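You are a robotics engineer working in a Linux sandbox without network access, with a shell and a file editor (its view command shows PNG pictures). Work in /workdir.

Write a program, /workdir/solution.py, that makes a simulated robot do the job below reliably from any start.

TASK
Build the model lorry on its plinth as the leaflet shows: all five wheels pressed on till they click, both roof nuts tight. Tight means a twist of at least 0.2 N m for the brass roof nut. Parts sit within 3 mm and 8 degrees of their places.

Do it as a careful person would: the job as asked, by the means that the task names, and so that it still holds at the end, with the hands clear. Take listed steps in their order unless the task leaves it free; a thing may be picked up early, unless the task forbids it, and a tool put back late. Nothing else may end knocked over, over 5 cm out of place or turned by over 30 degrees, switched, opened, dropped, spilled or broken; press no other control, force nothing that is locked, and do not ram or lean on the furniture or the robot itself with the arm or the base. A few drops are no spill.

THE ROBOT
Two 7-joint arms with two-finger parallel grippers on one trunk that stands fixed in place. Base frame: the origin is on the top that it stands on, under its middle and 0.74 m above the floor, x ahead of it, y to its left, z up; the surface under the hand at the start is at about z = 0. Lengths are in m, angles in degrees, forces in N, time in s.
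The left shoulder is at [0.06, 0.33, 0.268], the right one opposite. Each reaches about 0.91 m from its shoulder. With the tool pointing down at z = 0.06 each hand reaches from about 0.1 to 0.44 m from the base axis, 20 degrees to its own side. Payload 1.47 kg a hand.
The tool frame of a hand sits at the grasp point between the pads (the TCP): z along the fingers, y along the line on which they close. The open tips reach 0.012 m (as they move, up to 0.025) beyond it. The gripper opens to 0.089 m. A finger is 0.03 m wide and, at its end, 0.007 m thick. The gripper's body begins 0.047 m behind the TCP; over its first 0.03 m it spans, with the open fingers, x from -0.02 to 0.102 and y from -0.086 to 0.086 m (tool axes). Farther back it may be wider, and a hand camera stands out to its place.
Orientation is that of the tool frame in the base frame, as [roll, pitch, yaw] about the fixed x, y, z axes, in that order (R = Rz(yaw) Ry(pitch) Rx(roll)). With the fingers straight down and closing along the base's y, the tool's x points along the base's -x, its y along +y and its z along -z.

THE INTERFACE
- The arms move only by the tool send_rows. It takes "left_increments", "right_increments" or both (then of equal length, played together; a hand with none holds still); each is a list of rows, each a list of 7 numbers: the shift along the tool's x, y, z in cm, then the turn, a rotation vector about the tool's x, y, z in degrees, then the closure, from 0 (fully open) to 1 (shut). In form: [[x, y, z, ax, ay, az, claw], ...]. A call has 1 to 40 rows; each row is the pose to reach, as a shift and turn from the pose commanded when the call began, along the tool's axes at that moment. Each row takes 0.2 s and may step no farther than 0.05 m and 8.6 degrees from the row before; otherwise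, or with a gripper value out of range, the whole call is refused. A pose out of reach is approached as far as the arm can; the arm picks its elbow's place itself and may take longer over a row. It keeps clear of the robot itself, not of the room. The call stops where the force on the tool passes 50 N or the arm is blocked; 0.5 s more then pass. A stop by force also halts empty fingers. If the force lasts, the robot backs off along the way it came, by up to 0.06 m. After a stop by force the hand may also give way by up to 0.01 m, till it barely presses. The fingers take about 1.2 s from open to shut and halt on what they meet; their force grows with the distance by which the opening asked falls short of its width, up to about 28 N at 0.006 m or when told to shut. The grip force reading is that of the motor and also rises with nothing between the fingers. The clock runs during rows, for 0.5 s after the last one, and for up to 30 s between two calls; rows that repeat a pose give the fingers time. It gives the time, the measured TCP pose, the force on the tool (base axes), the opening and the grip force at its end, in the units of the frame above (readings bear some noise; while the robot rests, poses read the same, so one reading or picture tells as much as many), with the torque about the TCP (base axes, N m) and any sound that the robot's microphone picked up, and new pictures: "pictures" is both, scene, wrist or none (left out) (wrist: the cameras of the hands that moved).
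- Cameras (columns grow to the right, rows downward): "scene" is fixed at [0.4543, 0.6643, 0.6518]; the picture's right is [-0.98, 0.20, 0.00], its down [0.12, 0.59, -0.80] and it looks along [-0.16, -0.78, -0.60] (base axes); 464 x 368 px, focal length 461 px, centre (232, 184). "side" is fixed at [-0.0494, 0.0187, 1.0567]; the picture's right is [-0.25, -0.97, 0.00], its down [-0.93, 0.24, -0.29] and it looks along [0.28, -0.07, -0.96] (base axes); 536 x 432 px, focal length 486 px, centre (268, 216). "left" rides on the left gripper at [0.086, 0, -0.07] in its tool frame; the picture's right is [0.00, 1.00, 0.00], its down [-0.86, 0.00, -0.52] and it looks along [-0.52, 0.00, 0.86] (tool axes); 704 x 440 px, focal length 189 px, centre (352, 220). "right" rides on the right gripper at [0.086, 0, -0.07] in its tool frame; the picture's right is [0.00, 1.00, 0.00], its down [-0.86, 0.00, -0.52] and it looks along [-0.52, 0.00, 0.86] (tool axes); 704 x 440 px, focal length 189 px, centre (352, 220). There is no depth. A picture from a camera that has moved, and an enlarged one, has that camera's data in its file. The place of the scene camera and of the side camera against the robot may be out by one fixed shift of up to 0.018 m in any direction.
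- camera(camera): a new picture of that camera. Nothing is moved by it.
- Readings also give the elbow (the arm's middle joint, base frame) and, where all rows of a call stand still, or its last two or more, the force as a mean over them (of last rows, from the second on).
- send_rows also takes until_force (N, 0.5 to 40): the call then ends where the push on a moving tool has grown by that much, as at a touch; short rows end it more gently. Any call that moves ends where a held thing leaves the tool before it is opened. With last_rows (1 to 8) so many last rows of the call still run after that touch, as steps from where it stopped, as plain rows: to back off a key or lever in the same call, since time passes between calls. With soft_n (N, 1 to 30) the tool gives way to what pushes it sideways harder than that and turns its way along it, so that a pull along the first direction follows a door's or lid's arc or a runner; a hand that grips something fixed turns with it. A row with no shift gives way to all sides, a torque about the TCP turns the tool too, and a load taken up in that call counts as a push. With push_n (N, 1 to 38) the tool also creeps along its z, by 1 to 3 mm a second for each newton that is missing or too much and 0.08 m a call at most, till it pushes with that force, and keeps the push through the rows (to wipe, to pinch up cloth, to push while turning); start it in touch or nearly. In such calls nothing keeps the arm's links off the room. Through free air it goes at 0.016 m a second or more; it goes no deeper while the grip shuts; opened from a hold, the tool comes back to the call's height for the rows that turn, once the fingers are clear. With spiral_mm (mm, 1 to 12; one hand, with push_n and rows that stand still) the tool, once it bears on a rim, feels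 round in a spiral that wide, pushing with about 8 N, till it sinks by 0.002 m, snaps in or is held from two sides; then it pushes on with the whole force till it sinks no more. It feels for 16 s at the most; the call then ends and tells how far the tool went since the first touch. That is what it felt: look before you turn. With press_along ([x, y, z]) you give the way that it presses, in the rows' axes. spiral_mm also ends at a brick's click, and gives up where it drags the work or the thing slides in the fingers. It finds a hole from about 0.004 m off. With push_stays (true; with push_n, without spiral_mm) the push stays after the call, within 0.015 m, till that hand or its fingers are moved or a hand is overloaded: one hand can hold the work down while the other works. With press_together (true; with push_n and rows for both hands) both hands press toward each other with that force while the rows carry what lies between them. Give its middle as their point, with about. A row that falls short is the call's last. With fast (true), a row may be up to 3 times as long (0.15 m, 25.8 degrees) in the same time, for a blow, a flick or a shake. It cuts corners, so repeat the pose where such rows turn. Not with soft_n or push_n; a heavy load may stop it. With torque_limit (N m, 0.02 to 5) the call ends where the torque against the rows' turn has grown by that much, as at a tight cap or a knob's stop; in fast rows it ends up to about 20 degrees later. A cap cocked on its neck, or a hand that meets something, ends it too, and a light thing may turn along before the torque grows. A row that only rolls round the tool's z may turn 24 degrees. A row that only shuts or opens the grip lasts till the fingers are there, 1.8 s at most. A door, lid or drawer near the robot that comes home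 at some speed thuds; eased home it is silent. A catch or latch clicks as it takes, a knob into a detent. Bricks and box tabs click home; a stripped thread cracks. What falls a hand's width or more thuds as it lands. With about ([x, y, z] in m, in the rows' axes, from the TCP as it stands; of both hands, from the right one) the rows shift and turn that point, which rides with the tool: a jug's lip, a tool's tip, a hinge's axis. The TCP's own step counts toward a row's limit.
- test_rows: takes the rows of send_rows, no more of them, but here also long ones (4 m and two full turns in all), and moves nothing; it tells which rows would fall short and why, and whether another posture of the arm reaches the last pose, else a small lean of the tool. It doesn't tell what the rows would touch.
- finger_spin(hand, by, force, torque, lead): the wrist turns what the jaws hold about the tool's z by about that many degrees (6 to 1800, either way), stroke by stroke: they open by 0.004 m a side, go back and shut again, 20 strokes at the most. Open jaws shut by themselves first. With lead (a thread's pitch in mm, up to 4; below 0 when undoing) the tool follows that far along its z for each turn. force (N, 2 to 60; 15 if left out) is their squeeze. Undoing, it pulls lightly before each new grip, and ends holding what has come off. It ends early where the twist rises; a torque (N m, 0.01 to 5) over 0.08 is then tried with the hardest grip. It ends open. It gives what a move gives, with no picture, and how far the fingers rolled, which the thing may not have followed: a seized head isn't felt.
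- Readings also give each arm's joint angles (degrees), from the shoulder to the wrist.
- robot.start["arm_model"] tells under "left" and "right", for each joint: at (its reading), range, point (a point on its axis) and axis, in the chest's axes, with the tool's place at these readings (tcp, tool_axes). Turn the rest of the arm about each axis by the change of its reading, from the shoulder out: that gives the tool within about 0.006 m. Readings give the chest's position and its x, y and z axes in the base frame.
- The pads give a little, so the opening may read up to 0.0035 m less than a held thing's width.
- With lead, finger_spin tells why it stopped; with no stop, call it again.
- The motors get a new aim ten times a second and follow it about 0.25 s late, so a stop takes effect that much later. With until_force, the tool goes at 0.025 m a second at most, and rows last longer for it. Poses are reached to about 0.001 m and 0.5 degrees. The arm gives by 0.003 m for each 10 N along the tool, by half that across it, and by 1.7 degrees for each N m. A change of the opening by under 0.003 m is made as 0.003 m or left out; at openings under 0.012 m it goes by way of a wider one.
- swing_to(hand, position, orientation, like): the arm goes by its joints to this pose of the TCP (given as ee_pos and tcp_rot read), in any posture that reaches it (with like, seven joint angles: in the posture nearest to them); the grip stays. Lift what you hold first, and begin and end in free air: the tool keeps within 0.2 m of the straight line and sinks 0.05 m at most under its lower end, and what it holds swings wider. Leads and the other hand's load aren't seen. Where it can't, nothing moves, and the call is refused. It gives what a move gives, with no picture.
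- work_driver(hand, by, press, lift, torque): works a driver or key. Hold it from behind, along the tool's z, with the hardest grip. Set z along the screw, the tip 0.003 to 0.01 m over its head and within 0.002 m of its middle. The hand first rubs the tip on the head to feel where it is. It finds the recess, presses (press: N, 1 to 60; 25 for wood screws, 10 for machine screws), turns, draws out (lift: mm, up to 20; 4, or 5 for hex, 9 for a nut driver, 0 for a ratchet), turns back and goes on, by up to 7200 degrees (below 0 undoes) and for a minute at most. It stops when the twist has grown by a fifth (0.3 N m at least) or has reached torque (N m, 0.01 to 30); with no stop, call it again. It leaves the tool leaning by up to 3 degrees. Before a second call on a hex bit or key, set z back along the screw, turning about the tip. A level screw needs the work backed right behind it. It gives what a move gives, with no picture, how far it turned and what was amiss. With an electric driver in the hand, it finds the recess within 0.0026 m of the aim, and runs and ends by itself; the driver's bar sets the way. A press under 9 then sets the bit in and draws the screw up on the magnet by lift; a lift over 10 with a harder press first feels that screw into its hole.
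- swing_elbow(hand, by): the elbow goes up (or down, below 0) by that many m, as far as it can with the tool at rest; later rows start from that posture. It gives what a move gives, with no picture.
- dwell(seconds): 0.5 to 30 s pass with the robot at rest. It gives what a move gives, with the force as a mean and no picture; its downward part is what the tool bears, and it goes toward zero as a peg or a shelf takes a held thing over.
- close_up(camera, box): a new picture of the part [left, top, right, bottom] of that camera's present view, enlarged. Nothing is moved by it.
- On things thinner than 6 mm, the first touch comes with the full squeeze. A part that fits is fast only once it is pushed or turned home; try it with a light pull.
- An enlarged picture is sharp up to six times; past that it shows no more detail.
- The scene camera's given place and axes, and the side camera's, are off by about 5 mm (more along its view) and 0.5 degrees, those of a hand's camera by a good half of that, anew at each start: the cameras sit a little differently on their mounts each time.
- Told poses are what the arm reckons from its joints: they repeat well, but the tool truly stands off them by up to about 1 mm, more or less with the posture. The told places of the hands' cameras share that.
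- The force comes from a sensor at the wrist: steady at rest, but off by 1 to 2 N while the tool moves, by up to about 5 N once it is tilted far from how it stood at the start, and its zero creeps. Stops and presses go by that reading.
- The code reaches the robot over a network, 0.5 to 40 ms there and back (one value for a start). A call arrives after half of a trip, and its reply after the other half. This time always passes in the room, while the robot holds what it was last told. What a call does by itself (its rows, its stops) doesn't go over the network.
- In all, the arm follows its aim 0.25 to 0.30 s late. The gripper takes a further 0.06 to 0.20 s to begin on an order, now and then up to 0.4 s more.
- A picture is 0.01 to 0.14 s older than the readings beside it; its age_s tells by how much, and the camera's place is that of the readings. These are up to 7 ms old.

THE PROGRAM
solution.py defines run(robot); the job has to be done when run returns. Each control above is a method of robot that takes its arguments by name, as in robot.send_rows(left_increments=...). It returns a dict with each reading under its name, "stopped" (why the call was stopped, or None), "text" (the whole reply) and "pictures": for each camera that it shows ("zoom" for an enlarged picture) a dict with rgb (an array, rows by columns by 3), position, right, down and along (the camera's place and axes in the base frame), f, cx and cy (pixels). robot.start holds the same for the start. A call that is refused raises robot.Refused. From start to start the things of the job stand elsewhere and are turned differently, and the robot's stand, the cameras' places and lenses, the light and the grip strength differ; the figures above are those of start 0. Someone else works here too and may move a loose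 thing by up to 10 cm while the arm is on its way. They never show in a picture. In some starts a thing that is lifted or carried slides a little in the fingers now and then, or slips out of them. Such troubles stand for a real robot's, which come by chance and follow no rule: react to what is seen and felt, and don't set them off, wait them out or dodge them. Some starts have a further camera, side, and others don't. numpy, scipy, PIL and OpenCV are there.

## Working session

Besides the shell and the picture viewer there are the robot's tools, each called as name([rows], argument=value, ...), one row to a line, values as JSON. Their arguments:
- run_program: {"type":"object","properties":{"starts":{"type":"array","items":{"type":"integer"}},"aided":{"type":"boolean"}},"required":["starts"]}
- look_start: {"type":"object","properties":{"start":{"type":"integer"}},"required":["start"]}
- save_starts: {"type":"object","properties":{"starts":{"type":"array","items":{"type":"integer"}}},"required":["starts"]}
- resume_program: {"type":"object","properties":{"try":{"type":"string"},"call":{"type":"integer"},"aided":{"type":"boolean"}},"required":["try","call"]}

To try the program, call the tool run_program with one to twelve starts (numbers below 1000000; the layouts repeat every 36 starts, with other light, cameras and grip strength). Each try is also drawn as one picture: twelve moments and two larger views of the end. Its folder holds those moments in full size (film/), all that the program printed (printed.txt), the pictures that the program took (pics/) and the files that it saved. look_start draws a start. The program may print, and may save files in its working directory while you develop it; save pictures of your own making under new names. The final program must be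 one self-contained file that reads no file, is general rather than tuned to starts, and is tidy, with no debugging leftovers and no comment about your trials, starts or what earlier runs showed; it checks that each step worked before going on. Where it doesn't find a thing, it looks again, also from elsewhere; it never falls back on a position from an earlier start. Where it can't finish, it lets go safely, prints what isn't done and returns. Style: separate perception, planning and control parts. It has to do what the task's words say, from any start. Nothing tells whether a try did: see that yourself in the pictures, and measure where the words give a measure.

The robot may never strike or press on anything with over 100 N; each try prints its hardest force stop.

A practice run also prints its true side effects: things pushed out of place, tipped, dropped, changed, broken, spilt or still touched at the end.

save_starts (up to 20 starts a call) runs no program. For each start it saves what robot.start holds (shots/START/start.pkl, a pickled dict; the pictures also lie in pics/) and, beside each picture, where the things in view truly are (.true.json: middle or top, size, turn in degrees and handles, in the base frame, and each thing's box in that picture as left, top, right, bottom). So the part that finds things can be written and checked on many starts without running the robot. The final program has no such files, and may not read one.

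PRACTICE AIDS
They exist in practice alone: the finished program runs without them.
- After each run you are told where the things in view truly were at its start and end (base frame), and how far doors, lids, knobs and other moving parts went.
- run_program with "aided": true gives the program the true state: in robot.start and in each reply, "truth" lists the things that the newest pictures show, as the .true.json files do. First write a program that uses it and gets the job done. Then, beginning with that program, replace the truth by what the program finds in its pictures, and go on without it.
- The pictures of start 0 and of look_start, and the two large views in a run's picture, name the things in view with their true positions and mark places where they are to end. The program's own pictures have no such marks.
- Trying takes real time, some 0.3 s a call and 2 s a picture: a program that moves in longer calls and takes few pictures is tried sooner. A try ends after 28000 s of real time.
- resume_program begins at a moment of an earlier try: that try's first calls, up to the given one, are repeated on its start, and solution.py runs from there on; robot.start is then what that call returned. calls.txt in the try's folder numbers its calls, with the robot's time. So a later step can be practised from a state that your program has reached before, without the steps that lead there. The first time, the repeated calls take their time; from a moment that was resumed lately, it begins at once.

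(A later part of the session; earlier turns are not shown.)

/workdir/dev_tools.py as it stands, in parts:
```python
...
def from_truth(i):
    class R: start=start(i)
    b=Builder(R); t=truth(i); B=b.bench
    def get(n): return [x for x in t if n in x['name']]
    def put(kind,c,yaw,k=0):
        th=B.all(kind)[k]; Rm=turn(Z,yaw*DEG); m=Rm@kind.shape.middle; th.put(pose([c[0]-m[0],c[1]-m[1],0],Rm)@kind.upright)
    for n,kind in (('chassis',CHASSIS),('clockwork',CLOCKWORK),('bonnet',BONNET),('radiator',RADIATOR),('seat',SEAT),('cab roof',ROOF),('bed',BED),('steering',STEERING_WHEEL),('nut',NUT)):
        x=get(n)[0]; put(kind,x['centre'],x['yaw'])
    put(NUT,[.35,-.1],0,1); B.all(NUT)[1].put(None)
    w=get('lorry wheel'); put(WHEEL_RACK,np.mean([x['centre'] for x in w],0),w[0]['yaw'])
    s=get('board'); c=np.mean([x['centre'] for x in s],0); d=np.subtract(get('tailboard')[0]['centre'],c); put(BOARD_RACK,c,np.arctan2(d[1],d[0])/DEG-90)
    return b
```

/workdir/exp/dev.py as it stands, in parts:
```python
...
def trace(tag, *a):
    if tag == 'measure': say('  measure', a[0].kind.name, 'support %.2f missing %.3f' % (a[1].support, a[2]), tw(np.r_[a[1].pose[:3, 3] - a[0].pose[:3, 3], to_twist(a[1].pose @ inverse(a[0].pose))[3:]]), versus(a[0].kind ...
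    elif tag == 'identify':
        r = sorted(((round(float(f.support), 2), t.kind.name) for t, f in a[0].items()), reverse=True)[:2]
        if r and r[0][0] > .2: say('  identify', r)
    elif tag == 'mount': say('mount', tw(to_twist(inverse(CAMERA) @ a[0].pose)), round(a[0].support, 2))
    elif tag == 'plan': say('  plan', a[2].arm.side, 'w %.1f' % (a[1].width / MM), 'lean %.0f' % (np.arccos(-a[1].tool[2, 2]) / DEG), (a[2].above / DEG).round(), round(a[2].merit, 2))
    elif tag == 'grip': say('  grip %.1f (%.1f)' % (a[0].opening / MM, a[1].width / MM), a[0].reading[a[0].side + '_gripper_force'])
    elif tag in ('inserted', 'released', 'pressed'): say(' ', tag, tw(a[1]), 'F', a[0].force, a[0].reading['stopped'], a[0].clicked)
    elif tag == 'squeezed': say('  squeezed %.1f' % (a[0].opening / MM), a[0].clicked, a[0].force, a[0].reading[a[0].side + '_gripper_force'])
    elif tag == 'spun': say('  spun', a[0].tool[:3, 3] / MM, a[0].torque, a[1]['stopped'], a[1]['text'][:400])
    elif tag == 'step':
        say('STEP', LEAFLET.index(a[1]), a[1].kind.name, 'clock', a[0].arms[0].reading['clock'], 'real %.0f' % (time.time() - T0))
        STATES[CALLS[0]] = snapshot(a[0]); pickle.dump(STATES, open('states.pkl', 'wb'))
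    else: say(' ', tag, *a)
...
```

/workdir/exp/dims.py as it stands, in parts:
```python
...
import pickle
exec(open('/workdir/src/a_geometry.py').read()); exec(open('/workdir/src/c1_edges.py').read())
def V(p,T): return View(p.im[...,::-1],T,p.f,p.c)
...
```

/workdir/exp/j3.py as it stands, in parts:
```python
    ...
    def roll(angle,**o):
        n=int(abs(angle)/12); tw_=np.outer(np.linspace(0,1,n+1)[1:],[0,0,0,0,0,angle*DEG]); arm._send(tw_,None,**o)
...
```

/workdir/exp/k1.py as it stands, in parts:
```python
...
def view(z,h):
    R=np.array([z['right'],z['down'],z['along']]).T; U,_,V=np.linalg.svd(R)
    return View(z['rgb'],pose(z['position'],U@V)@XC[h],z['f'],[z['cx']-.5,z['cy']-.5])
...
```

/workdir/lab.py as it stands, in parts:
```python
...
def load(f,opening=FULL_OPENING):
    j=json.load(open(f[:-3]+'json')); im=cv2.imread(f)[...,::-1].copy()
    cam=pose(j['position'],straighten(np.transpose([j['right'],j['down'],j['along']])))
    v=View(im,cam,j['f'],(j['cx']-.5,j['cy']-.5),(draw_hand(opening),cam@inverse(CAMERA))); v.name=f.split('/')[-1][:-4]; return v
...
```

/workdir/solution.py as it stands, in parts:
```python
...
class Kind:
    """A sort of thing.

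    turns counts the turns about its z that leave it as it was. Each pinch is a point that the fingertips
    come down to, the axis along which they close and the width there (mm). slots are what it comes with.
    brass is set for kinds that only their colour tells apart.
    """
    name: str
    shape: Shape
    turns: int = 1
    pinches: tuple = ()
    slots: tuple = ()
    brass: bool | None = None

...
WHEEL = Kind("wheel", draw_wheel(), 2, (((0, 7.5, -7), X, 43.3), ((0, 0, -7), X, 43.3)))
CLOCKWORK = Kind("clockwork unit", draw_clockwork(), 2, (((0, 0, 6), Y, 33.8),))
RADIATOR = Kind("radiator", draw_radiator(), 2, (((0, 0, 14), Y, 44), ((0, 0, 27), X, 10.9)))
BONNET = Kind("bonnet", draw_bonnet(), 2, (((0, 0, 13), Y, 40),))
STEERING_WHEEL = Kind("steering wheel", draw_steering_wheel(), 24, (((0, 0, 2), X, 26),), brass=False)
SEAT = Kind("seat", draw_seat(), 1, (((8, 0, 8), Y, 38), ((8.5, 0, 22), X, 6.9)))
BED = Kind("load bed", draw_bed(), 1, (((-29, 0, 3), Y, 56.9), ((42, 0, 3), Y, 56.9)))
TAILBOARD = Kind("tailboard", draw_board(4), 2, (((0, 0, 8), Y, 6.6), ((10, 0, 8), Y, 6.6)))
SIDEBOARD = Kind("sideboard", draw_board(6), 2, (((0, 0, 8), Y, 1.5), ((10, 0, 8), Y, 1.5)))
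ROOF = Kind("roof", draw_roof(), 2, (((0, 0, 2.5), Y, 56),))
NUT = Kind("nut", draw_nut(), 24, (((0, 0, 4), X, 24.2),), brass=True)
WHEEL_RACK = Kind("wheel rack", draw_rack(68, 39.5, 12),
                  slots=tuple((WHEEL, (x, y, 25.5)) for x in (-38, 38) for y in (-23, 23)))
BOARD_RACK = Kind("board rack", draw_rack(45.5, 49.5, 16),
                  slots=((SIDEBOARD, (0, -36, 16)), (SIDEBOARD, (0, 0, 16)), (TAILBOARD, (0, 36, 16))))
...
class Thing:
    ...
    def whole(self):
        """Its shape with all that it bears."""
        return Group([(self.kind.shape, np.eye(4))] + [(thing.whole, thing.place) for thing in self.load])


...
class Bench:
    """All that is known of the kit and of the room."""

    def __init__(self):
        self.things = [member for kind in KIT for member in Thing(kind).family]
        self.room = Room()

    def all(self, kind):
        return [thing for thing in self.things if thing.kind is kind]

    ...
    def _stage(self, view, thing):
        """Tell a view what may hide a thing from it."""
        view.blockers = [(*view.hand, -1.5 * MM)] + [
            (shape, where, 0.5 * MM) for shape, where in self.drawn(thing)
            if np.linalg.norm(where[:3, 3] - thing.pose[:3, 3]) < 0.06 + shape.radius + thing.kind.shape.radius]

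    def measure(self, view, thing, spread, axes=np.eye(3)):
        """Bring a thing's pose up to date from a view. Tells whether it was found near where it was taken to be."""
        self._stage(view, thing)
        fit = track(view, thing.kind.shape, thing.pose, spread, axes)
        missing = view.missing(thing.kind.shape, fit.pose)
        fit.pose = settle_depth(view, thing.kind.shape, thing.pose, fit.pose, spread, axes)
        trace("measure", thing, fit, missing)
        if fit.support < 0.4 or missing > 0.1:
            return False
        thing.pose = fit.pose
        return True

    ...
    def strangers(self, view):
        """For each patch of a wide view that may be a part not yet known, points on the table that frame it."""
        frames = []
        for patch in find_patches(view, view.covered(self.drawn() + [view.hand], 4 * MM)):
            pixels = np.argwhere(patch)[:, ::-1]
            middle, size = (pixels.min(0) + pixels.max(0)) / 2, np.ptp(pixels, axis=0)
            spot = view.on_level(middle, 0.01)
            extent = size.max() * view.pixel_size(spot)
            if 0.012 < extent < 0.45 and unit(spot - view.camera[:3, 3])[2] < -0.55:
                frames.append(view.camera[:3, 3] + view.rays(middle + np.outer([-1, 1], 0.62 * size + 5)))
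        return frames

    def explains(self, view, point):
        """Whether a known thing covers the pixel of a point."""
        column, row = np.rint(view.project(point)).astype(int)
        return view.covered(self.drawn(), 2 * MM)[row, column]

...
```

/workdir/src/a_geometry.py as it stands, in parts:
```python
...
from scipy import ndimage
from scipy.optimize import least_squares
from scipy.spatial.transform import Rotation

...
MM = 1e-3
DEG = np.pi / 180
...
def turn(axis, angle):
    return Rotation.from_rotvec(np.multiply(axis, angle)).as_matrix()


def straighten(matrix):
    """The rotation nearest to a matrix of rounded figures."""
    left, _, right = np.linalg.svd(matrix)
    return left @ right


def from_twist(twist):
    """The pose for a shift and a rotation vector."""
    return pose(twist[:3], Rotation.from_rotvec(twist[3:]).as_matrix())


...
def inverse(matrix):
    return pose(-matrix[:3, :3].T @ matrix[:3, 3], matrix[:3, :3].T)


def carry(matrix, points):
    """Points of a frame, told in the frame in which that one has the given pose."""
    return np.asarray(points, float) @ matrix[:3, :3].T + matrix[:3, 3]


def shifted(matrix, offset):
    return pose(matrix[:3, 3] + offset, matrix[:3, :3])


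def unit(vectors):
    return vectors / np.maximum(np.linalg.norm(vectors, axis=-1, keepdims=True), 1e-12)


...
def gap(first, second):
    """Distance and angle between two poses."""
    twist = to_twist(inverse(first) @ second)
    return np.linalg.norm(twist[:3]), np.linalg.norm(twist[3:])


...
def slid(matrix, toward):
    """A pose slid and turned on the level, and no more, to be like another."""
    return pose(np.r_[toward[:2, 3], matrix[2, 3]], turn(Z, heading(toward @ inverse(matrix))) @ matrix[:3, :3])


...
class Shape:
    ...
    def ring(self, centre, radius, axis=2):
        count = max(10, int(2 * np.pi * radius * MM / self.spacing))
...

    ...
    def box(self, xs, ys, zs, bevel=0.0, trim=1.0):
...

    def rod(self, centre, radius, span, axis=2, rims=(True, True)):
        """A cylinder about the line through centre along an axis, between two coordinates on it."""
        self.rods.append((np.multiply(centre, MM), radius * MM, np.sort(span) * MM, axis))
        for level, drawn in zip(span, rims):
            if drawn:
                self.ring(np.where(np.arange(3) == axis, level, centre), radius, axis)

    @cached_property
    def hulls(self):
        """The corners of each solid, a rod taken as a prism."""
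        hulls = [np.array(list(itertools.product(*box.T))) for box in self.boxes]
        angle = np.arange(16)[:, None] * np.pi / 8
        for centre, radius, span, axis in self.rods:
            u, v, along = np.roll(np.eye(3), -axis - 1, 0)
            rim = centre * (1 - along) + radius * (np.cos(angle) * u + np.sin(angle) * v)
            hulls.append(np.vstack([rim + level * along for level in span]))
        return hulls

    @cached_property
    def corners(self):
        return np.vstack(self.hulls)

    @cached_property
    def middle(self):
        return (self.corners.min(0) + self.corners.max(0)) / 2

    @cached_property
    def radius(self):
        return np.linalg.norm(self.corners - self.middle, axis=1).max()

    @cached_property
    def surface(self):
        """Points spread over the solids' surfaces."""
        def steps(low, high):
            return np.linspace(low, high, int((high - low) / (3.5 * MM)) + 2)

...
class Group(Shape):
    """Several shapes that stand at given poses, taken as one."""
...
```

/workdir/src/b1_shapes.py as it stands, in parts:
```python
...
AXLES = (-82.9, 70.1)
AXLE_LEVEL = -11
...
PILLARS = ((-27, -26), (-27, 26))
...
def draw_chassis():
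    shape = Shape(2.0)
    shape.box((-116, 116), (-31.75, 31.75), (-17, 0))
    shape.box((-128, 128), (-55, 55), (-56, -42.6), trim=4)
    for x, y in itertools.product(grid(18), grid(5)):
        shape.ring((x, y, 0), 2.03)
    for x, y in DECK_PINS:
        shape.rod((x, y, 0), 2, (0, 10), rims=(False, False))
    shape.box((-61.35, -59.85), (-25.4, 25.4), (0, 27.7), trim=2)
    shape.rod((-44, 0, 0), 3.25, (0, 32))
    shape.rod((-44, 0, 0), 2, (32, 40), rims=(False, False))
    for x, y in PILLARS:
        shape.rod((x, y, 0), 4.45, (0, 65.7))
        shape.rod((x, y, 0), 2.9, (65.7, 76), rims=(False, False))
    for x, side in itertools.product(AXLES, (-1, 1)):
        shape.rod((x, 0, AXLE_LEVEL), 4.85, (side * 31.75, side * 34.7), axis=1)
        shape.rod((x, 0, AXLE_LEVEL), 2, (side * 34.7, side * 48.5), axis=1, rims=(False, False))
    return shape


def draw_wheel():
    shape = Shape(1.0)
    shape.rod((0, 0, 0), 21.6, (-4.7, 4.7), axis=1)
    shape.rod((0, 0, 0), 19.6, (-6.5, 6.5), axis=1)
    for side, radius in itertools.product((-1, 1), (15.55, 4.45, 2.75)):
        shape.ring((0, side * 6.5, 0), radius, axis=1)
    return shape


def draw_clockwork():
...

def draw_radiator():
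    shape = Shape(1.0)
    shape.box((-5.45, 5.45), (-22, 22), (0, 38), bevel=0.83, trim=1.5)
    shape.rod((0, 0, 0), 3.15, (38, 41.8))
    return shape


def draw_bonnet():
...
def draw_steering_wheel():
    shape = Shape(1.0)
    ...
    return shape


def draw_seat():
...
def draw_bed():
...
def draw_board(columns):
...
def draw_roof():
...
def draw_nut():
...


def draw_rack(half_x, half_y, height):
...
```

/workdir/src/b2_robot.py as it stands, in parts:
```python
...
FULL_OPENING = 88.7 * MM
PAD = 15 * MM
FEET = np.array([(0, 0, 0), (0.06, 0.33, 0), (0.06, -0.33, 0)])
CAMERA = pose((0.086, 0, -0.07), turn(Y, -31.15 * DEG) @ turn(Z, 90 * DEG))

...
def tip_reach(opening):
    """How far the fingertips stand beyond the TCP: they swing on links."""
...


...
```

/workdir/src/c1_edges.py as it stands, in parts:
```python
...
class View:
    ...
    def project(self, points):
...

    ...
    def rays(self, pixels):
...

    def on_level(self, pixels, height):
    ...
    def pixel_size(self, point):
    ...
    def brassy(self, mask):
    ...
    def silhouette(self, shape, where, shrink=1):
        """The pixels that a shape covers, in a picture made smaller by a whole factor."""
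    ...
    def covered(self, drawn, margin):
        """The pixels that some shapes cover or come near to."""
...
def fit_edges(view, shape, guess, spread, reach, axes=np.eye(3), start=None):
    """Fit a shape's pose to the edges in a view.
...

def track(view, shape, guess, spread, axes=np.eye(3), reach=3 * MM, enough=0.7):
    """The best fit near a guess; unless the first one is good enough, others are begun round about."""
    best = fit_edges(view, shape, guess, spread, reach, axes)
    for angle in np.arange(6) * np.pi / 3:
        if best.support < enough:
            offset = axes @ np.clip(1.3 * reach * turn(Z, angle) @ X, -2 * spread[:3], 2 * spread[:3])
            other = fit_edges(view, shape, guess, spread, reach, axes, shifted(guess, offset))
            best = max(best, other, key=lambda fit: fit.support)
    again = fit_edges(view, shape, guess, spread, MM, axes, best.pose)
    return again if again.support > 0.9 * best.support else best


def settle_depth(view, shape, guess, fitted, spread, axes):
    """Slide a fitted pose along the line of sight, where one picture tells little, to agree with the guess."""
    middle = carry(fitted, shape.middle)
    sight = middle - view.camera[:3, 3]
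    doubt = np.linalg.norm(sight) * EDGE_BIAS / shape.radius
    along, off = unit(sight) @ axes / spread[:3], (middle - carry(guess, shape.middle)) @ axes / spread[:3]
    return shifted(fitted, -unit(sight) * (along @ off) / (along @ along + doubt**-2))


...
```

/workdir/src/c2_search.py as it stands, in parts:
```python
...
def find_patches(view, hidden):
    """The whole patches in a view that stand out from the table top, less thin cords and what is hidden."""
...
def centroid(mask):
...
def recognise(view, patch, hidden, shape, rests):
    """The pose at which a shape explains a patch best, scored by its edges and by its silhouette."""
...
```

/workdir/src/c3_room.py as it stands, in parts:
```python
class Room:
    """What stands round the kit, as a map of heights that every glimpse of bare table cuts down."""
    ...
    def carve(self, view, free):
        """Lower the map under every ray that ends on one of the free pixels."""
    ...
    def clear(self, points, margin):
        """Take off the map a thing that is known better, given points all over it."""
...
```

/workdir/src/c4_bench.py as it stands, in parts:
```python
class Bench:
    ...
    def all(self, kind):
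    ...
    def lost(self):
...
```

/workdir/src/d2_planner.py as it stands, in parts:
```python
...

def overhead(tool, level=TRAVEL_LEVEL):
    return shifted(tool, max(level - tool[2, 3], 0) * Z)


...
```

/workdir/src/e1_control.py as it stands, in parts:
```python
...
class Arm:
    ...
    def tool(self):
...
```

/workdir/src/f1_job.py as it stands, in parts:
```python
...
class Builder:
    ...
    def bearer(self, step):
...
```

```bash
cd /workdir && python - <<'E'
import re
def sub(f,a,b,n=1):
    s=open(f).read(); assert a in s,(f,a); open(f,'w').write(s.replace(a,b) if n==0 else s.replace(a,b,n))
f='src/b1_shapes.py'
sub(f,'''    shape.rod((0, 0, 0), 21.6, (-4.7, 4.7), axis=1)
    shape.rod((0, 0, 0), 19.6, (-6.5, 6.5), axis=1)
    for side, radius in itertools.product((-1, 1), (15.55, 4.45, 2.75)):
        shape.ring((0, side * 6.5, 0), radius, axis=1)''','''    shape.rod((0, 0, 0), 21.6, (-4.7, 4.7))
    shape.rod((0, 0, 0), 19.6, (-6.5, 6.5))
    for side, radius in itertools.product((-1, 1), (15.55, 4.45, 2.75)):
        shape.ring((0, 0, side * 6.5), radius)''')
sub(f,'(0, 65.7))','(0, 66.3))'); sub(f,'(65.7, 76)','(66.3, 76.5)')
f='src/a_geometry.py'
sub(f,'''        angle = np.arange(16)[:, None] * np.pi / 8
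''','''        angle = (np.arange(16)[:, None] + 0.5) * np.pi / 8
''')
sub(f,"rim = centre * (1 - along) + radius * (np.cos(angle) * u + np.sin(angle) * v)\n            hulls","rim = centre * (1 - along) + radius * (np.cos(angle) * u + np.sin(angle) * v) / np.cos(np.pi / 16)\n            hulls")
sub(f,"from scipy.optimize import least_squares\n","from scipy.spatial import ConvexHull\n")
sub(f,'''    @cached_property
    def surface(self):
        """Points spread''','''    @cached_property
    def balance(self):
        """About where its weight bears."""
        volumes = [ConvexHull(hull).volume for hull in self.hulls]
        return np.average([hull.mean(0) for hull in self.hulls], 0, volumes)

    @cached_property
    def footings(self):
        """The directions, in its own frame, that point down while it lies steady on a table."""
        found = []
        normals = np.unique(ConvexHull(self.corners).equations[:, :3].round(6), axis=0)
        for down in sorted(normals, key=lambda normal: (normal[2] > -0.999, -np.abs(normal).max())):
            flat = (self.corners - self.balance) @ upending(down).T
            sole = flat[flat[:, 2] < flat[:, 2].min() + 0.01 * MM, :2]
            if ConvexHull(sole, qhull_options="QJ").equations[:, 2].max() < -MM:
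                found.append(down)
        return found

    @cached_property
    def surface(self):
        """Points spread''')
sub(f,'''def straighten(matrix):''','''def upending(down):
    """The least rotation that makes a direction point down."""
    return Rotation.align_vectors([-Z], [down])[0].as_matrix()


def straighten(matrix):''')
sub(f,'''def overhead''' if False else '''def unit(vectors):''','''def raised(matrix, level):
    """A pose lifted to a level, unless it is higher."""
    return shifted(matrix, max(level - matrix[2, 3], 0) * Z)


def unit(vectors):''')
E
cat > src/b3_kit.py <<'E'


# ======================================================================================
# The parts and the leaflet's steps
# ======================================================================================

@dataclass(eq=False)
class Grasp:
    """The tool's pose in a part's frame, the width that the fingers close on, and how poor a hold that gives.

    Grasps of one family come from the same direction.
    """
    tool: np.ndarray
    width: float
    flaw: float = 0.0
    family: tuple = ()


@dataclass(eq=False)
class Pinch:
    """A box in a part (mm) on whose faces the fingers can close along an axis, and what speaks against doing so."""
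    closing: np.ndarray
    xs: tuple
    ys: tuple
    zs: tuple
    flaw: float = 0.0

    LEANS = np.arange(-45, 46, 15) * DEG
    RISES = np.array([-11, -8, -5, 1.6, 2.6, 4.5, 7.5, 11, 15, 20, 26]) * MM

    def bearings(self):
        """Each way of coming at the box: the side that is taken for its bottom, and the tool's axes."""
        across = np.roll(self.closing, 1), np.roll(self.closing, 2)
        for side, sign, lean, flip in itertools.product(across, (-1, 1), self.LEANS, (-1, 1)):
            fingers = turn(self.closing, lean) @ (sign * side)
            yield sign * side, np.transpose([np.cross(flip * self.closing, fingers), flip * self.closing, fingers])

    def grasps(self, down, axes, balance):
        """The grasps of one bearing, with the pads' leading corners at several heights and places along the box."""
        low, high = np.transpose([self.xs, self.ys, self.zs]) * MM
        width, middle, along = (high - low) @ self.closing, (low + high) / 2, np.cross(self.closing, down)
        half = (high - low) / 2 * (1 - self.closing)
        face = middle + np.array(list(itertools.product(*(np.linspace(-size, size, int(size / MM) + 1) for size in half))))
        corner = axes @ [PAD * np.sign(np.round(axes[:, 0] @ down, 6)), 0, tip_reach(width)]
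        slides = np.arange(-26, 27) * 2.5 * MM
        for rise in self.RISES:
            places = middle + (half @ np.abs(down) - rise) * down - corner + slides[:, None] * along
            x, _, z = np.moveaxis((face - places[:, None]) @ axes - tip_reach(width) * Z, -1, 0)
            inset = np.minimum(PAD - np.abs(x), np.minimum(-z, PAD_LENGTH + z))
            shares = (inset > 0) / np.maximum((inset > 0).sum(1, keepdims=True), 1)
            patch = shares @ face
            size = np.sqrt(np.abs(shares @ (face**2).sum(1) - (patch**2).sum(1)))
            lever = np.linalg.norm((patch - balance) * (1 - self.closing), axis=1)
            flaws = (0.6 * np.exp(-np.maximum(inset.max(1), 0) / (4 * MM)) + 0.5 * np.exp(-size / (3 * MM))
                     + 8 * lever + 0.5 * np.abs(slides) + self.flaw)
            for index in range(flaws.argmin() % 3, len(slides), 3):
                if inset[index].max() > 0.8 * MM:
                    yield Grasp(pose(places[index], axes), width, flaws[index], (self, *axes.round(3).ravel()))


@dataclass(eq=False)
class Kind:
    """A sort of thing.

    turns counts the turns about its z that leave it as it was, and a reversible one may be turned over as well.
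    brass is set for kinds that only their colour tells apart.
    """
    name: str
    shape: Shape
    turns: int = 1
    pinches: tuple = ()
    reversible: bool = False
    brass: bool | None = None

    @cached_property
    def twins(self):
        return np.array([pose(rotation=turn(Z, 2 * np.pi * index / self.turns) @ turn(X, over * np.pi))
                         for over in range(1 + self.reversible) for index in range(self.turns)])

    def unlike(self, directions, others, angle):
        """Whether no twin turns some directions into any of the others."""
        turned = self.twins[:, :3, :3] @ directions
        return all(np.abs(turned - other).max((1, 2)).min() > angle for other in others)

    @cached_property
    def rests(self):
        """The ways in which it can lie on the table, the right way up first."""
        downs = []
        for down in self.shape.footings:
            if self.unlike(down[:, None], downs, 12 * DEG):
                downs.append(down[:, None])
        turns = [upending(down.ravel()) for down in downs]
        return [pose(-(self.shape.corners @ axes[2]).min() * Z, axes) for axes in turns]

    def levelled(self, where):
        """A pose put flat on the table, if it is all but that."""
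        for rest, twin in itertools.product(self.rests, self.twins):
            if np.linalg.norm((rest @ twin)[2, :3] - where[2, :3]) < 3 * DEG:
                return slid(rest @ twin, where)
        return where

    @cached_property
    def grasps(self):
        found = []
        for pinch in self.pinches:
            bearings = []
            for down, axes in pinch.bearings():
                if self.unlike(np.c_[down, axes], bearings, DEG):
                    bearings.append(np.c_[down, axes])
                    found += pinch.grasps(down, axes, self.shape.balance)
        return found


CHASSIS = Kind("chassis", draw_chassis(), 1, (Pinch(Y, (-60, 60), (-31.75, 31.75), (-17, 0)),))
WHEEL_RACK = Kind("wheel rack", draw_rack(66, 40, 12), 2)
BOARD_RACK = Kind("board rack", draw_rack(46, 49.7, 16))
WHEEL = Kind("wheel", draw_wheel(), 24, reversible=True, pinches=(
    Pinch(X, (-21.65, 21.65), (0, 0), (-6, 6)), Pinch(Z, (-13, 13), (-13, 13), (-6.5, 6.5), 0.9)))
CLOCKWORK = Kind("clockwork unit", draw_clockwork(), 2, (
    Pinch(Y, (-16, 16), (-16.9, 16.9), (0, 24)), Pinch(X, (-16.9, 16.9), (-16, 16), (0, 24), 0.2)))
RADIATOR = Kind("radiator", draw_radiator(), 2, (
    Pinch(Y, (-4.6, 4.6), (-22, 22), (0, 37)), Pinch(X, (-5.45, 5.45), (-21, 21), (0, 37), 0.2)))
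BONNET = Kind("bonnet", draw_bonnet(), 2, (
    Pinch(Y, (-19.5, 19.5), (-20, 20), (0, 31)), Pinch(X, (-19.5, 19.5), (-20, 20), (29.5, 31), 0.3)))
STEERING_WHEEL = Kind("steering wheel", draw_steering_wheel(), 24, brass=False, pinches=(
    Pinch(X, (-13, 13), (0, 0), (0, 9)), Pinch(Z, (-8, 8), (-8, 8), (0, 9), 0.3)))
SEAT = Kind("seat", draw_seat(), 1, (
    Pinch(Y, (-11, 11), (-19, 19), (0, 15)), Pinch(Y, (6, 11), (-19, 19), (0, 39)),
    Pinch(X, (5.1, 12), (-18, 18), (17, 39), 0.3), Pinch(X, (-12, 12), (-18, 18), (0, 15), 0.3),
    Pinch(Z, (-11, 3), (-18, 18), (0, 16), 0.3)))
BED = Kind("load bed", draw_bed(), 1, (
    Pinch(Y, (-50, 50), (-28.45, 28.45), (0, 11.9)), Pinch(X, (-50.1, -48.5), (-25, 25), (13, 50), 0.5),
    Pinch(Z, (-44, 50), (-28, 28), (0, 11.9), 0.3)))
TAILBOARD = Kind("tailboard", draw_board(4), 2, (
    Pinch(Y, (-12.7, 12.7), (-3.3, 3.3), (0, 23.6)), Pinch(X, (-25.4, 25.4), (-0.75, 0.75), (0, 25), 0.5)))
SIDEBOARD = Kind("sideboard", draw_board(6), 2, (
    Pinch(Y, (-21, 21), (-0.75, 0.75), (0, 25)), Pinch(X, (-38.1, 38.1), (-0.75, 0.75), (0, 25), 0.5)))
ROOF = Kind("roof", draw_roof(), 2, (
    Pinch(Y, (-38, 38), (-28, 28), (0, 10)), Pinch(X, (-38.1, 38.1), (-28, 28), (8.5, 10), 0.3)))
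NUT = Kind("nut", draw_nut(), 24, brass=True, pinches=(
    Pinch(X, (-12.1, 12.1), (0, 0), (3, 13)), Pinch(Z, (-4, 4), (-4, 4), (0, 13), 0.3)))
KIT = (CHASSIS, WHEEL_RACK, BOARD_RACK, CLOCKWORK, RADIATOR, BONNET, STEERING_WHEEL, SEAT, BED, ROOF, NUT, NUT)


@dataclass(eq=False)
class Place:
    """Where a kind of part goes on the kind that bears it, or on the table.

    It goes in along a way; it meets its pins at entry, and is let go while still short of home (mm).
    """
    kind: Kind
    bearer: Kind | None
    spot: tuple
    entry: float = 10.0
    axes: np.ndarray = field(default_factory=lambda: np.eye(3))
    way: np.ndarray = field(default_factory=lambda: Z)
    short: float = 0.0

    def pose(self, out=0.0):
        return pose(np.multiply(self.spot, MM) + out * self.way, self.axes)

    @property
    def threaded(self):
        return self.kind is NUT and self.bearer is CHASSIS


ON_EDGE = turn(X, 90 * DEG)
CROSSWISE = turn(Z, 90 * DEG)
SLOTS = (
    *(Place(WHEEL, WHEEL_RACK, (x, y, 25.5), 9, ON_EDGE) for x in (-38, 38) for y in (-23, 23)),
    *(Place(SIDEBOARD, BOARD_RACK, (0, y, 16)) for y in (-36, 0)),
    Place(TAILBOARD, BOARD_RACK, (0, 36, 16)),
)
LEAFLET = (
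    *(Place(WHEEL, CHASSIS, (x, side * 41.4, AXLE_LEVEL), 14, ON_EDGE, side * Y, 5.5) for x in AXLES for side in (-1, 1)),
    Place(CLOCKWORK, CHASSIS, (-83, 0, 0)),
    Place(RADIATOR, CHASSIS, (-109.5, 0, 0)),
    Place(BONNET, CHASSIS, (-83, 0, 0), 28),
    Place(STEERING_WHEEL, CHASSIS, (-44, 0, 32), 9, short=1.5),
    Place(SEAT, CHASSIS, (-8.1, 0, 0)),
    Place(BED, CHASSIS, (63.5, 0, 0)),
    Place(TAILBOARD, BED, (44, 0, 11.9), axes=CROSSWISE),
    *(Place(SIDEBOARD, BED, (-6, side * 23, 11.9)) for side in (-1, 1)),
    Place(ROOF, CHASSIS, (-27, 0, 58), 11, CROSSWISE),
    *(Place(NUT, CHASSIS, (x, y, 68), 9, short=6) for x, y in PILLARS),
)


class Thing:
    """One thing of the kit. Its mounting is its pose on what bears it, or in the base frame; None while it is lost."""

    def __init__(self, kind):
        self.kind = kind
        self.mounting = None
        self.bearer = None
        self.load = []
        self.last_seen = None

    def put(self, mounting, bearer=None):
        if self.bearer:
            self.bearer.load.remove(self)
        if bearer:
            bearer.load.append(self)
        self.mounting, self.bearer = mounting, bearer

    def hand_to(self, bearer):
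        """Let another thing, or the table, bear it where it is."""
        self.put(inverse(bearer.pose) @ self.pose if bearer else self.pose, bearer)

    def lose(self):
        self.last_seen = self.pose
        self.put(None)

    @property
    def root(self):
        return self.bearer.root if self.bearer else self

    @property
    def family(self):
        return [self] + [member for thing in self.load for member in thing.family]

    @property
    def pose(self):
        return self.bearer.pose @ self.mounting if self.bearer else self.mounting

    @pose.setter
    def pose(self, where):
        self.mounting = inverse(self.bearer.pose) @ where if self.bearer else where

    @property
    def middle(self):
        return carry(self.pose, self.kind.shape.middle)

    @property
    def whole(self):
        """Its shape with all that it bears."""
        return Group([(self.kind.shape, np.eye(4))] + [(thing.whole, thing.mounting) for thing in self.load])
E
python - <<'E'
def sub(f,a,b,n=1):
    s=open(f).read(); assert a in s,(f,a); open(f,'w').write(s.replace(a,b,n))
f='/workdir/src/b2_robot.py'
sub(f,"PAD = 15 * MM\n","PAD = 15 * MM\nPAD_LENGTH = 38 * MM\n")
E
cat src/a_geometry.py src/b1_shapes.py src/b2_robot.py src/b3_kit.py > /tmp/k.py; cat >> /tmp/k.py <<'E'
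import time
np.set_printoptions(precision=2,suppress=True,linewidth=170)
for k in dict.fromkeys(KIT+(WHEEL,TAILBOARD,SIDEBOARD)):
    t=time.time(); G=k.grasps; print(k.name,len(G),len({g.family for g in G}),'%.1fs'%(time.time()-t),'com',k.shape.balance/MM,[(-r[2,:3],round(r[2,3]/MM,1)) for r in k.rests])
    V=sorted([g for g in G if g.tool[2,2]<-.999 or k is WHEEL and abs(g.tool[1,2])>.999],key=lambda g:g.flaw)[:3]
    for g in V: print('     w %.1f flaw %.2f'%(g.width/MM,g.flaw),'tip',carry(g.tool,tip_reach(g.width)*Z)/MM)
E
OMP_NUM_THREADS=1 python /tmp/k.py
```

```text
chassis 6652 48 1.7s com [ -0.73   0.   -31.71] [(array([-0., -0., -1.]), np.float64(56.0)), (array([-0.  , -0.98,  0.19]), np.float64(45.9)), (array([0.  , 0.98, 0.19]), np.float64(45.9)), (array([ 0.48, -0.  ,  0.88]), np.float64(55.6)), (array([-0.63, -0.  ,  0.78]), np.float64(78.2)), (array([-0.64, -0.24,  0.73]), np.float64(81.5)), (array([-0.64,  0.24,  0.73]), np.float64(81.5))]
     w 63.5 flaw 0.22 tip [  0.   0. -28.]
     w 63.5 flaw 0.22 tip [  0.   0. -25.]
     w 63.5 flaw 0.22 tip [  0.   0. -22.]
wheel rack 0 0 0.0s com [0. 0. 6.] [(array([-0., -0., -1.]), np.float64(-0.0)), (array([-1., -0., -0.]), np.float64(66.0)), (array([-0., -1., -0.]), np.float64(40.0)), (array([ 0., -0.,  1.]), np.float64(12.0))]
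board rack 0 0 0.0s com [-0.  0.  8.] [(array([-0., -0., -1.]), np.float64(-0.0)), (array([-1., -0., -0.]), np.float64(46.0)), (array([-0., -1., -0.]), np.float64(49.7)), (array([ 0., -0.,  1.]), np.float64(16.0)), (array([ 0.,  1., -0.]), np.float64(49.7)), (array([ 1., -0., -0.]), np.float64(46.0))]
clockwork unit 4760 52 0.6s com [-0.   -0.   12.26] [(array([-0., -0., -1.]), np.float64(-0.0)), (array([-1., -0., -0.]), np.float64(16.9)), (array([-0., -1., -0.]), np.float64(16.9)), (array([ 0., -0.,  1.]), np.float64(35.3)), (array([-0.62, -0.  ,  0.79]), np.float64(29.3)), (array([-0.  , -0.62,  0.79]), np.float64(29.3))]
     w 33.8 flaw 0.03 tip [  0.   0. -11.]
     w 33.8 flaw 0.03 tip [ 0.  0. -8.]
     w 33.8 flaw 0.03 tip [ 0.  0. -5.]
radiator 4864 52 0.8s com [-0.   -0.   19.14] [(array([-0., -0., -1.]), np.float64(-0.0)), (array([-1., -0., -0.]), np.float64(5.4)), (array([-0., -1., -0.]), np.float64(22.0)), (array([ 0., -0.,  1.]), np.float64(41.8))]
     w 44.0 flaw 0.03 tip [0.  0.  1.6]
     w 44.0 flaw 0.04 tip [0.  0.  2.6]
     w 44.0 flaw 0.05 tip [7.5 0.  1.6]
bonnet 3972 52 0.6s com [ 0.    0.   21.01] [(array([-0., -0., -1.]), np.float64(-0.0)), (array([-1., -0., -0.]), np.float64(19.5)), (array([-0., -1., -0.]), np.float64(20.0)), (array([ 0., -0.,  1.]), np.float64(31.0))]
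     w 40.0 flaw 0.04 tip [ 0.  0. 11.]
     w 40.0 flaw 0.04 tip [0.  0.  7.5]
     w 40.0 flaw 0.05 tip [0.  0.  4.5]
steering wheel 1066 40 0.2s com [-0.  -0.   4.5] [(array([-0., -0., -1.]), np.float64(-0.0)), (array([-1., -0., -0.]), np.float64(13.0)), (array([ 0., -0.,  1.]), np.float64(9.0))]
     w 26.0 flaw 0.19 tip [  0.   0. -11.]
     w 26.0 flaw 0.19 tip [ 0.  0. -8.]
     w 26.0 flaw 0.19 tip [ 0.  0. -5.]
seat 18682 240 2.3s com [ 2.74  0.   14.15] [(array([-0., -0., -1.]), np.float64(-0.0)), (array([-1., -0., -0.]), np.float64(12.0)), (array([-0., -1., -0.]), np.float64(19.0)), (array([ 0.,  1., -0.]), np.float64(19.0)), (array([ 1., -0., -0.]), np.float64(12.0)), (array([-0.82, -0.  ,  0.58]), np.float64(19.0))]
     w 38.0 flaw 0.08 tip [ 8.5  0.  -5. ]
     w 38.0 flaw 0.08 tip [ 8.5  0.  -5. ]
     w 38.0 flaw 0.08 tip [ 8.5  0.  -8. ]
load bed 21086 144 6.4s com [-2.11  0.    7.02] [(array([-0., -0., -1.]), np.float64(-0.0)), (array([-1., -0., -0.]), np.float64(50.9)), (array([-0., -1., -0.]), np.float64(28.4)), (array([ 0.,  1., -0.]), np.float64(28.4)), (array([ 1., -0., -0.]), np.float64(50.9)), (array([ 0.36, -0.  ,  0.93]), np.float64(29.3))]
     w 56.9 flaw 0.05 tip [ -2.5   0.  -11. ]
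     w 56.9 flaw 0.05 tip [-2.5  0.  -8. ]
     w 56.9 flaw 0.05 tip [-2.5  0.  -5. ]
roof 3510 52 0.4s com [-0.    0.    8.09] [(array([-0., -0., -1.]), np.float64(-0.0)), (array([-1., -0., -0.]), np.float64(38.1)), (array([-0., -1., -0.]), np.float64(28.0)), (array([ 0., -0.,  1.]), np.float64(10.0))]
     w 56.0 flaw 0.06 tip [  0.   0. -11.]
     w 56.0 flaw 0.06 tip [ 0.  0. -8.]
     w 56.0 flaw 0.06 tip [ 0.  0. -5.]
nut 776 40 0.1s com [-0.    0.    7.55] [(array([-0., -0., -1.]), np.float64(-0.0)), (array([-1., -0., -0.]), np.float64(12.1)), (array([ 0., -0.,  1.]), np.float64(13.0))]
     w 24.2 flaw 0.18 tip [ 0.  0. -8.]
     w 24.2 flaw 0.18 tip [ 0.  0. -5.]
     w 24.2 flaw 0.18 tip [ 0.  0. -2.]
wheel 807 21 0.1s com [-0. -0. -0.] [(array([-0., -0., -1.]), np.float64(6.5)), (array([-1., -0., -0.]), np.float64(21.6))]
     w 43.3 flaw 0.15 tip [  0.   0. -17.]
     w 43.3 flaw 0.15 tip [  0.   0. -14.]
     w 43.3 flaw 0.15 tip [  0.   0. -11.]
tailboard 2928 52 0.4s com [ 0.    0.   11.11] [(array([-0., -0., -1.]), np.float64(10.0)), (array([-0., -1., -0.]), np.float64(3.3))]
     w 6.6 flaw 0.03 tip [  0.   0. -11.]
     w 6.6 flaw 0.03 tip [ 0.  0. -8.]
     w 6.6 flaw 0.03 tip [ 0.  0. -5.]
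sideboard 3508 52 0.5s com [ 0.    0.   11.42] [(array([-0., -0., -1.]), np.float64(10.0)), (array([-0., -1., -0.]), np.float64(3.3))]
     w 1.5 flaw 0.04 tip [  0.   0. -11.]
     w 1.5 flaw 0.04 tip [ 0.  0. -8.]
     w 1.5 flaw 0.04 tip [ 0.  0. -5.]
```

```bash
cd /workdir && cat > /tmp/ed.py <<'E'
def sub(f,a,b,n=1):
    f='/workdir/src/'+f if not f.startswith('/') else f
    s=open(f).read(); assert a in s,(f,a); open(f,'w').write(s.replace(a,b) if n==0 else s.replace(a,b,n))
def between(f,a,b,new):
    f='/workdir/src/'+f if not f.startswith('/') else f
    s=open(f).read(); i=s.index(a); j=s.index(b,i) if b else len(s); open(f,'w').write(s[:i]+new+s[j:])
E
cp /tmp/ed.py ed.py; python - <<'E'
from ed import *
sub('a_geometry.py','''equations[:, 2].max() < -MM:''','''equations[:, 2].max() < 0.15 * flat[:, 2].min():''')
sub('b3_kit.py','def grasps(self, down, axes, balance):','def grasps(self, down, axes, shape):')
sub('b3_kit.py','''        for rise in self.RISES:
''','''        underneath = (shape.corners @ down).max() - middle @ down - half @ np.abs(down)
        for rise in self.RISES[self.RISES + underneath > 1.5 * MM]:
''')
sub('b3_kit.py','(patch - balance)','(patch - shape.balance)')
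sub('b3_kit.py','pinch.grasps(down, axes, self.shape.balance)','pinch.grasps(down, axes, self.shape)')
between('c1_edges.py','def track(','def settle_depth','''def track(view, shape, guess, spread, axes=np.eye(3), reach=3 * MM, enough=0.7):
    """The best fit near a guess; unless the first one is good enough, others are begun where the guess is in doubt."""
    best = fit_edges(view, shape, guess, spread, reach, axes)
    doubts = spread * np.repeat([1, shape.radius], 3) / reach
    for count, index, sign in itertools.product((1, 2), np.argsort(-doubts), (-1, 1)):
        if best.support < enough and doubts[index] > 0.8 * count:
            twist = np.eye(6)[index] * sign * count * 1.3 * spread / doubts
            start = guess @ from_twist(np.kron(np.eye(2), guess[:3, :3].T @ axes) @ twist)
            best = max(best, fit_edges(view, shape, guess, spread, reach, axes, start), key=lambda fit: fit.support)
    again = fit_edges(view, shape, guess, spread, MM, axes, best.pose)
    return again if again.support > 0.9 * best.support else best


''')
E
cat > src/c4_bench.py <<'E'


# How far a pose may be off what is known of it: shifts and turns.
LOOSE = np.array([4 * MM, 4 * MM, 0.6 * MM, 0.4 * DEG, 0.4 * DEG, 5 * DEG])
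SEATED = np.array([1.5 * MM, 1.5 * MM, 2.5 * MM, 2 * DEG, 2 * DEG, 3 * DEG])
IN_HAND = np.array([0.7 * MM, 0.4 * MM, 3 * MM, 0.5 * DEG, 1.5 * DEG, 0.5 * DEG])
SLIPPED = np.array([3 * MM, 0.4 * MM, 6 * MM, 1 * DEG, 12 * DEG, 1 * DEG])


class Bench:
    """All that is known of the kit and of the room."""

    def __init__(self):
        self.things = [Thing(kind) for kind in KIT]
        self.room = Room()
        self.chassis = self.all(CHASSIS)[0]
        for slot in SLOTS:
            self.things.append(Thing(slot.kind))
            self.things[-1].put(slot.pose(), self.bearer(slot))

    def all(self, kind):
        return [thing for thing in self.things if thing.kind is kind]

    @property
    def lost(self):
        return [thing for thing in self.things if thing.mounting is None]

    @property
    def placed(self):
        return [thing for thing in self.things if thing.root.mounting is not None]

    @property
    def standing(self):
        return [thing for thing in self.placed if thing.bearer is None]

    def bearer(self, place):
        return self.all(place.bearer)[0] if place.bearer else None

    def where(self, place, out=0.0):
        return self.bearer(place).pose @ place.pose(out) if place.bearer else place.pose(out)

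    def goal(self, place, part, out=0.0):
        """A part's pose so far out of a place, turned as little as can be from how it is now."""
        goals = self.where(place, out) @ part.kind.twins
        return goals[np.einsum("nij,ij->n", goals[:, :3, :3], part.pose[:3, :3]).argmax()]

    def misfit(self, place, part):
        """How far a part is out along the way into a place, how far off that way, and how far turned."""
        goal = self.goal(place, part)
        way = unit(self.where(place, 1.0)[:3, 3] - goal[:3, 3])
        shift = part.pose[:3, 3] - goal[:3, 3]
        tilt = np.arccos(np.clip(goal[:3, 2] @ part.pose[:3, 2], -1, 1))
        return shift @ way, np.linalg.norm(np.cross(shift, way)), tilt if part.kind.turns > 2 else gap(goal, part.pose)[1]

    def occupant(self, place):
        """The part that sits in a place, or as far into it as it is put."""
        for part in self.bearer(place).load:
            if part.kind is place.kind:
                out, aside, turned = self.misfit(place, part)
                if out < (place.short + 3.5) * MM and aside < 3 * MM and turned < 8 * DEG:
                    return part
        return None

    def drawn(self, without=()):
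        return [(thing.kind.shape, thing.pose) for thing in self.placed if thing not in without]

    def surface(self, near, without=(), within=0.16):
        """Points all over the things round a point."""
        points = np.vstack([np.zeros((0, 3))] + [carry(where, shape.surface) for shape, where in self.drawn(without)
                                                 if np.linalg.norm(where[:3, 3] - near) < within + 2 * shape.radius])
        return points[np.linalg.norm(points - near, axis=1) < within]

    def _stage(self, view, thing):
        """Tell a view what may hide a thing from it."""
        view.blockers = [(*view.hand, -1.5 * MM)] + [
            (shape, where, 0.5 * MM) for shape, where in self.drawn([thing])
            if np.linalg.norm(where[:3, 3] - thing.pose[:3, 3]) < 0.06 + shape.radius + thing.kind.shape.radius]

    def measure(self, view, thing, spread, axes=np.eye(3)):
        """Bring a thing's pose up to date from a view. Tells whether it was found near where it was taken to be."""
        self._stage(view, thing)
        guess = thing.pose if thing.bearer else thing.kind.levelled(thing.pose)
        fit = track(view, thing.kind.shape, guess, spread, axes)
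        missing = view.missing(thing.kind.shape, fit.pose)
        fit.pose = settle_depth(view, thing.kind.shape, guess, fit.pose, spread, axes)
        trace("measure", thing, fit, missing)
        if fit.support < 0.4 or missing > 0.002 / thing.kind.shape.radius + 0.02:
            return False
        thing.pose = fit.pose
        return True

    def forget_moved(self, view):
        """Give up the places of things where a wide view shows the bare table. Tells whether there were any."""
        moved = []
        for thing in self.standing:
            drawn = view.silhouette(thing.whole, thing.pose)
            if np.count_nonzero(drawn & view.open_table) > 0.3 * max(np.count_nonzero(drawn), 30):
                trace("forgot", thing.kind.name)
                thing.lose()
                moved.append(thing)
        return bool(moved)

    def strangers(self, view):
        """For each patch of a wide view that may be a part not yet known, points on the table that frame it."""
        frames = []
        for patch in find_patches(view, view.covered(self.drawn() + [view.hand], 4 * MM)):
            pixels = np.argwhere(patch)[:, ::-1]
            middle, size = (pixels.min(0) + pixels.max(0)) / 2, np.ptp(pixels, axis=0)
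            spot = view.on_level(middle, 0.01)
            extent = size.max() * view.pixel_size(spot)
            if 0.012 < extent < 0.45 and unit(spot - view.camera[:3, 3])[2] < -0.55:
                frames.append(view.camera[:3, 3] + view.rays(middle + np.outer([-1, 1], 0.62 * size + 5)))
        return frames

    def explains(self, view, point):
        """Whether a known thing covers the pixel of a point."""
        column, row = np.rint(view.project(point)).astype(int)
        return view.covered(self.drawn(), 2 * MM)[row, column]

    def identify(self, view):
        """Give a pose to each lost thing that a close view shows. One that has been lost since the start is upright."""
        view.blockers = [(*view.hand, -1.5 * MM)]
        hidden = view.covered(self.drawn() + [view.hand], 3 * MM)
        for patch in find_patches(view, hidden):
            patch = ndimage.binary_fill_holes(patch)
            if patch.sum() * view.pixel_size(view.on_level(centroid(patch), 0)) ** 2 < (12 * MM) ** 2:
                continue
            fits = {}
            for kind, thing in {thing.kind: thing for thing in self.lost}.items():
                if kind.brass in (None, view.brassy(patch)):
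                    upright = thing.last_seen is None or kind in (CHASSIS, WHEEL_RACK, BOARD_RACK)
                    fits[thing] = recognise(view, patch, hidden, thing.whole, kind.rests[:1] if upright else kind.rests)
            best = max(fits, key=lambda thing: fits[thing].support, default=None)
            trace("identify", fits)
            if best and fits[best].support > 0.42:
                best.put(fits[best].pose)

    def map_room(self, view):
        self.room.carve(view, view.open_table | view.covered(self.drawn(), 5 * MM) & ~view.covered([view.hand], 0))
        for thing in self.standing:
            self.room.clear(carry(thing.pose, thing.whole.corners), 0.025)


def trace(*details):
    pass
E
```

```text
(no output)
```

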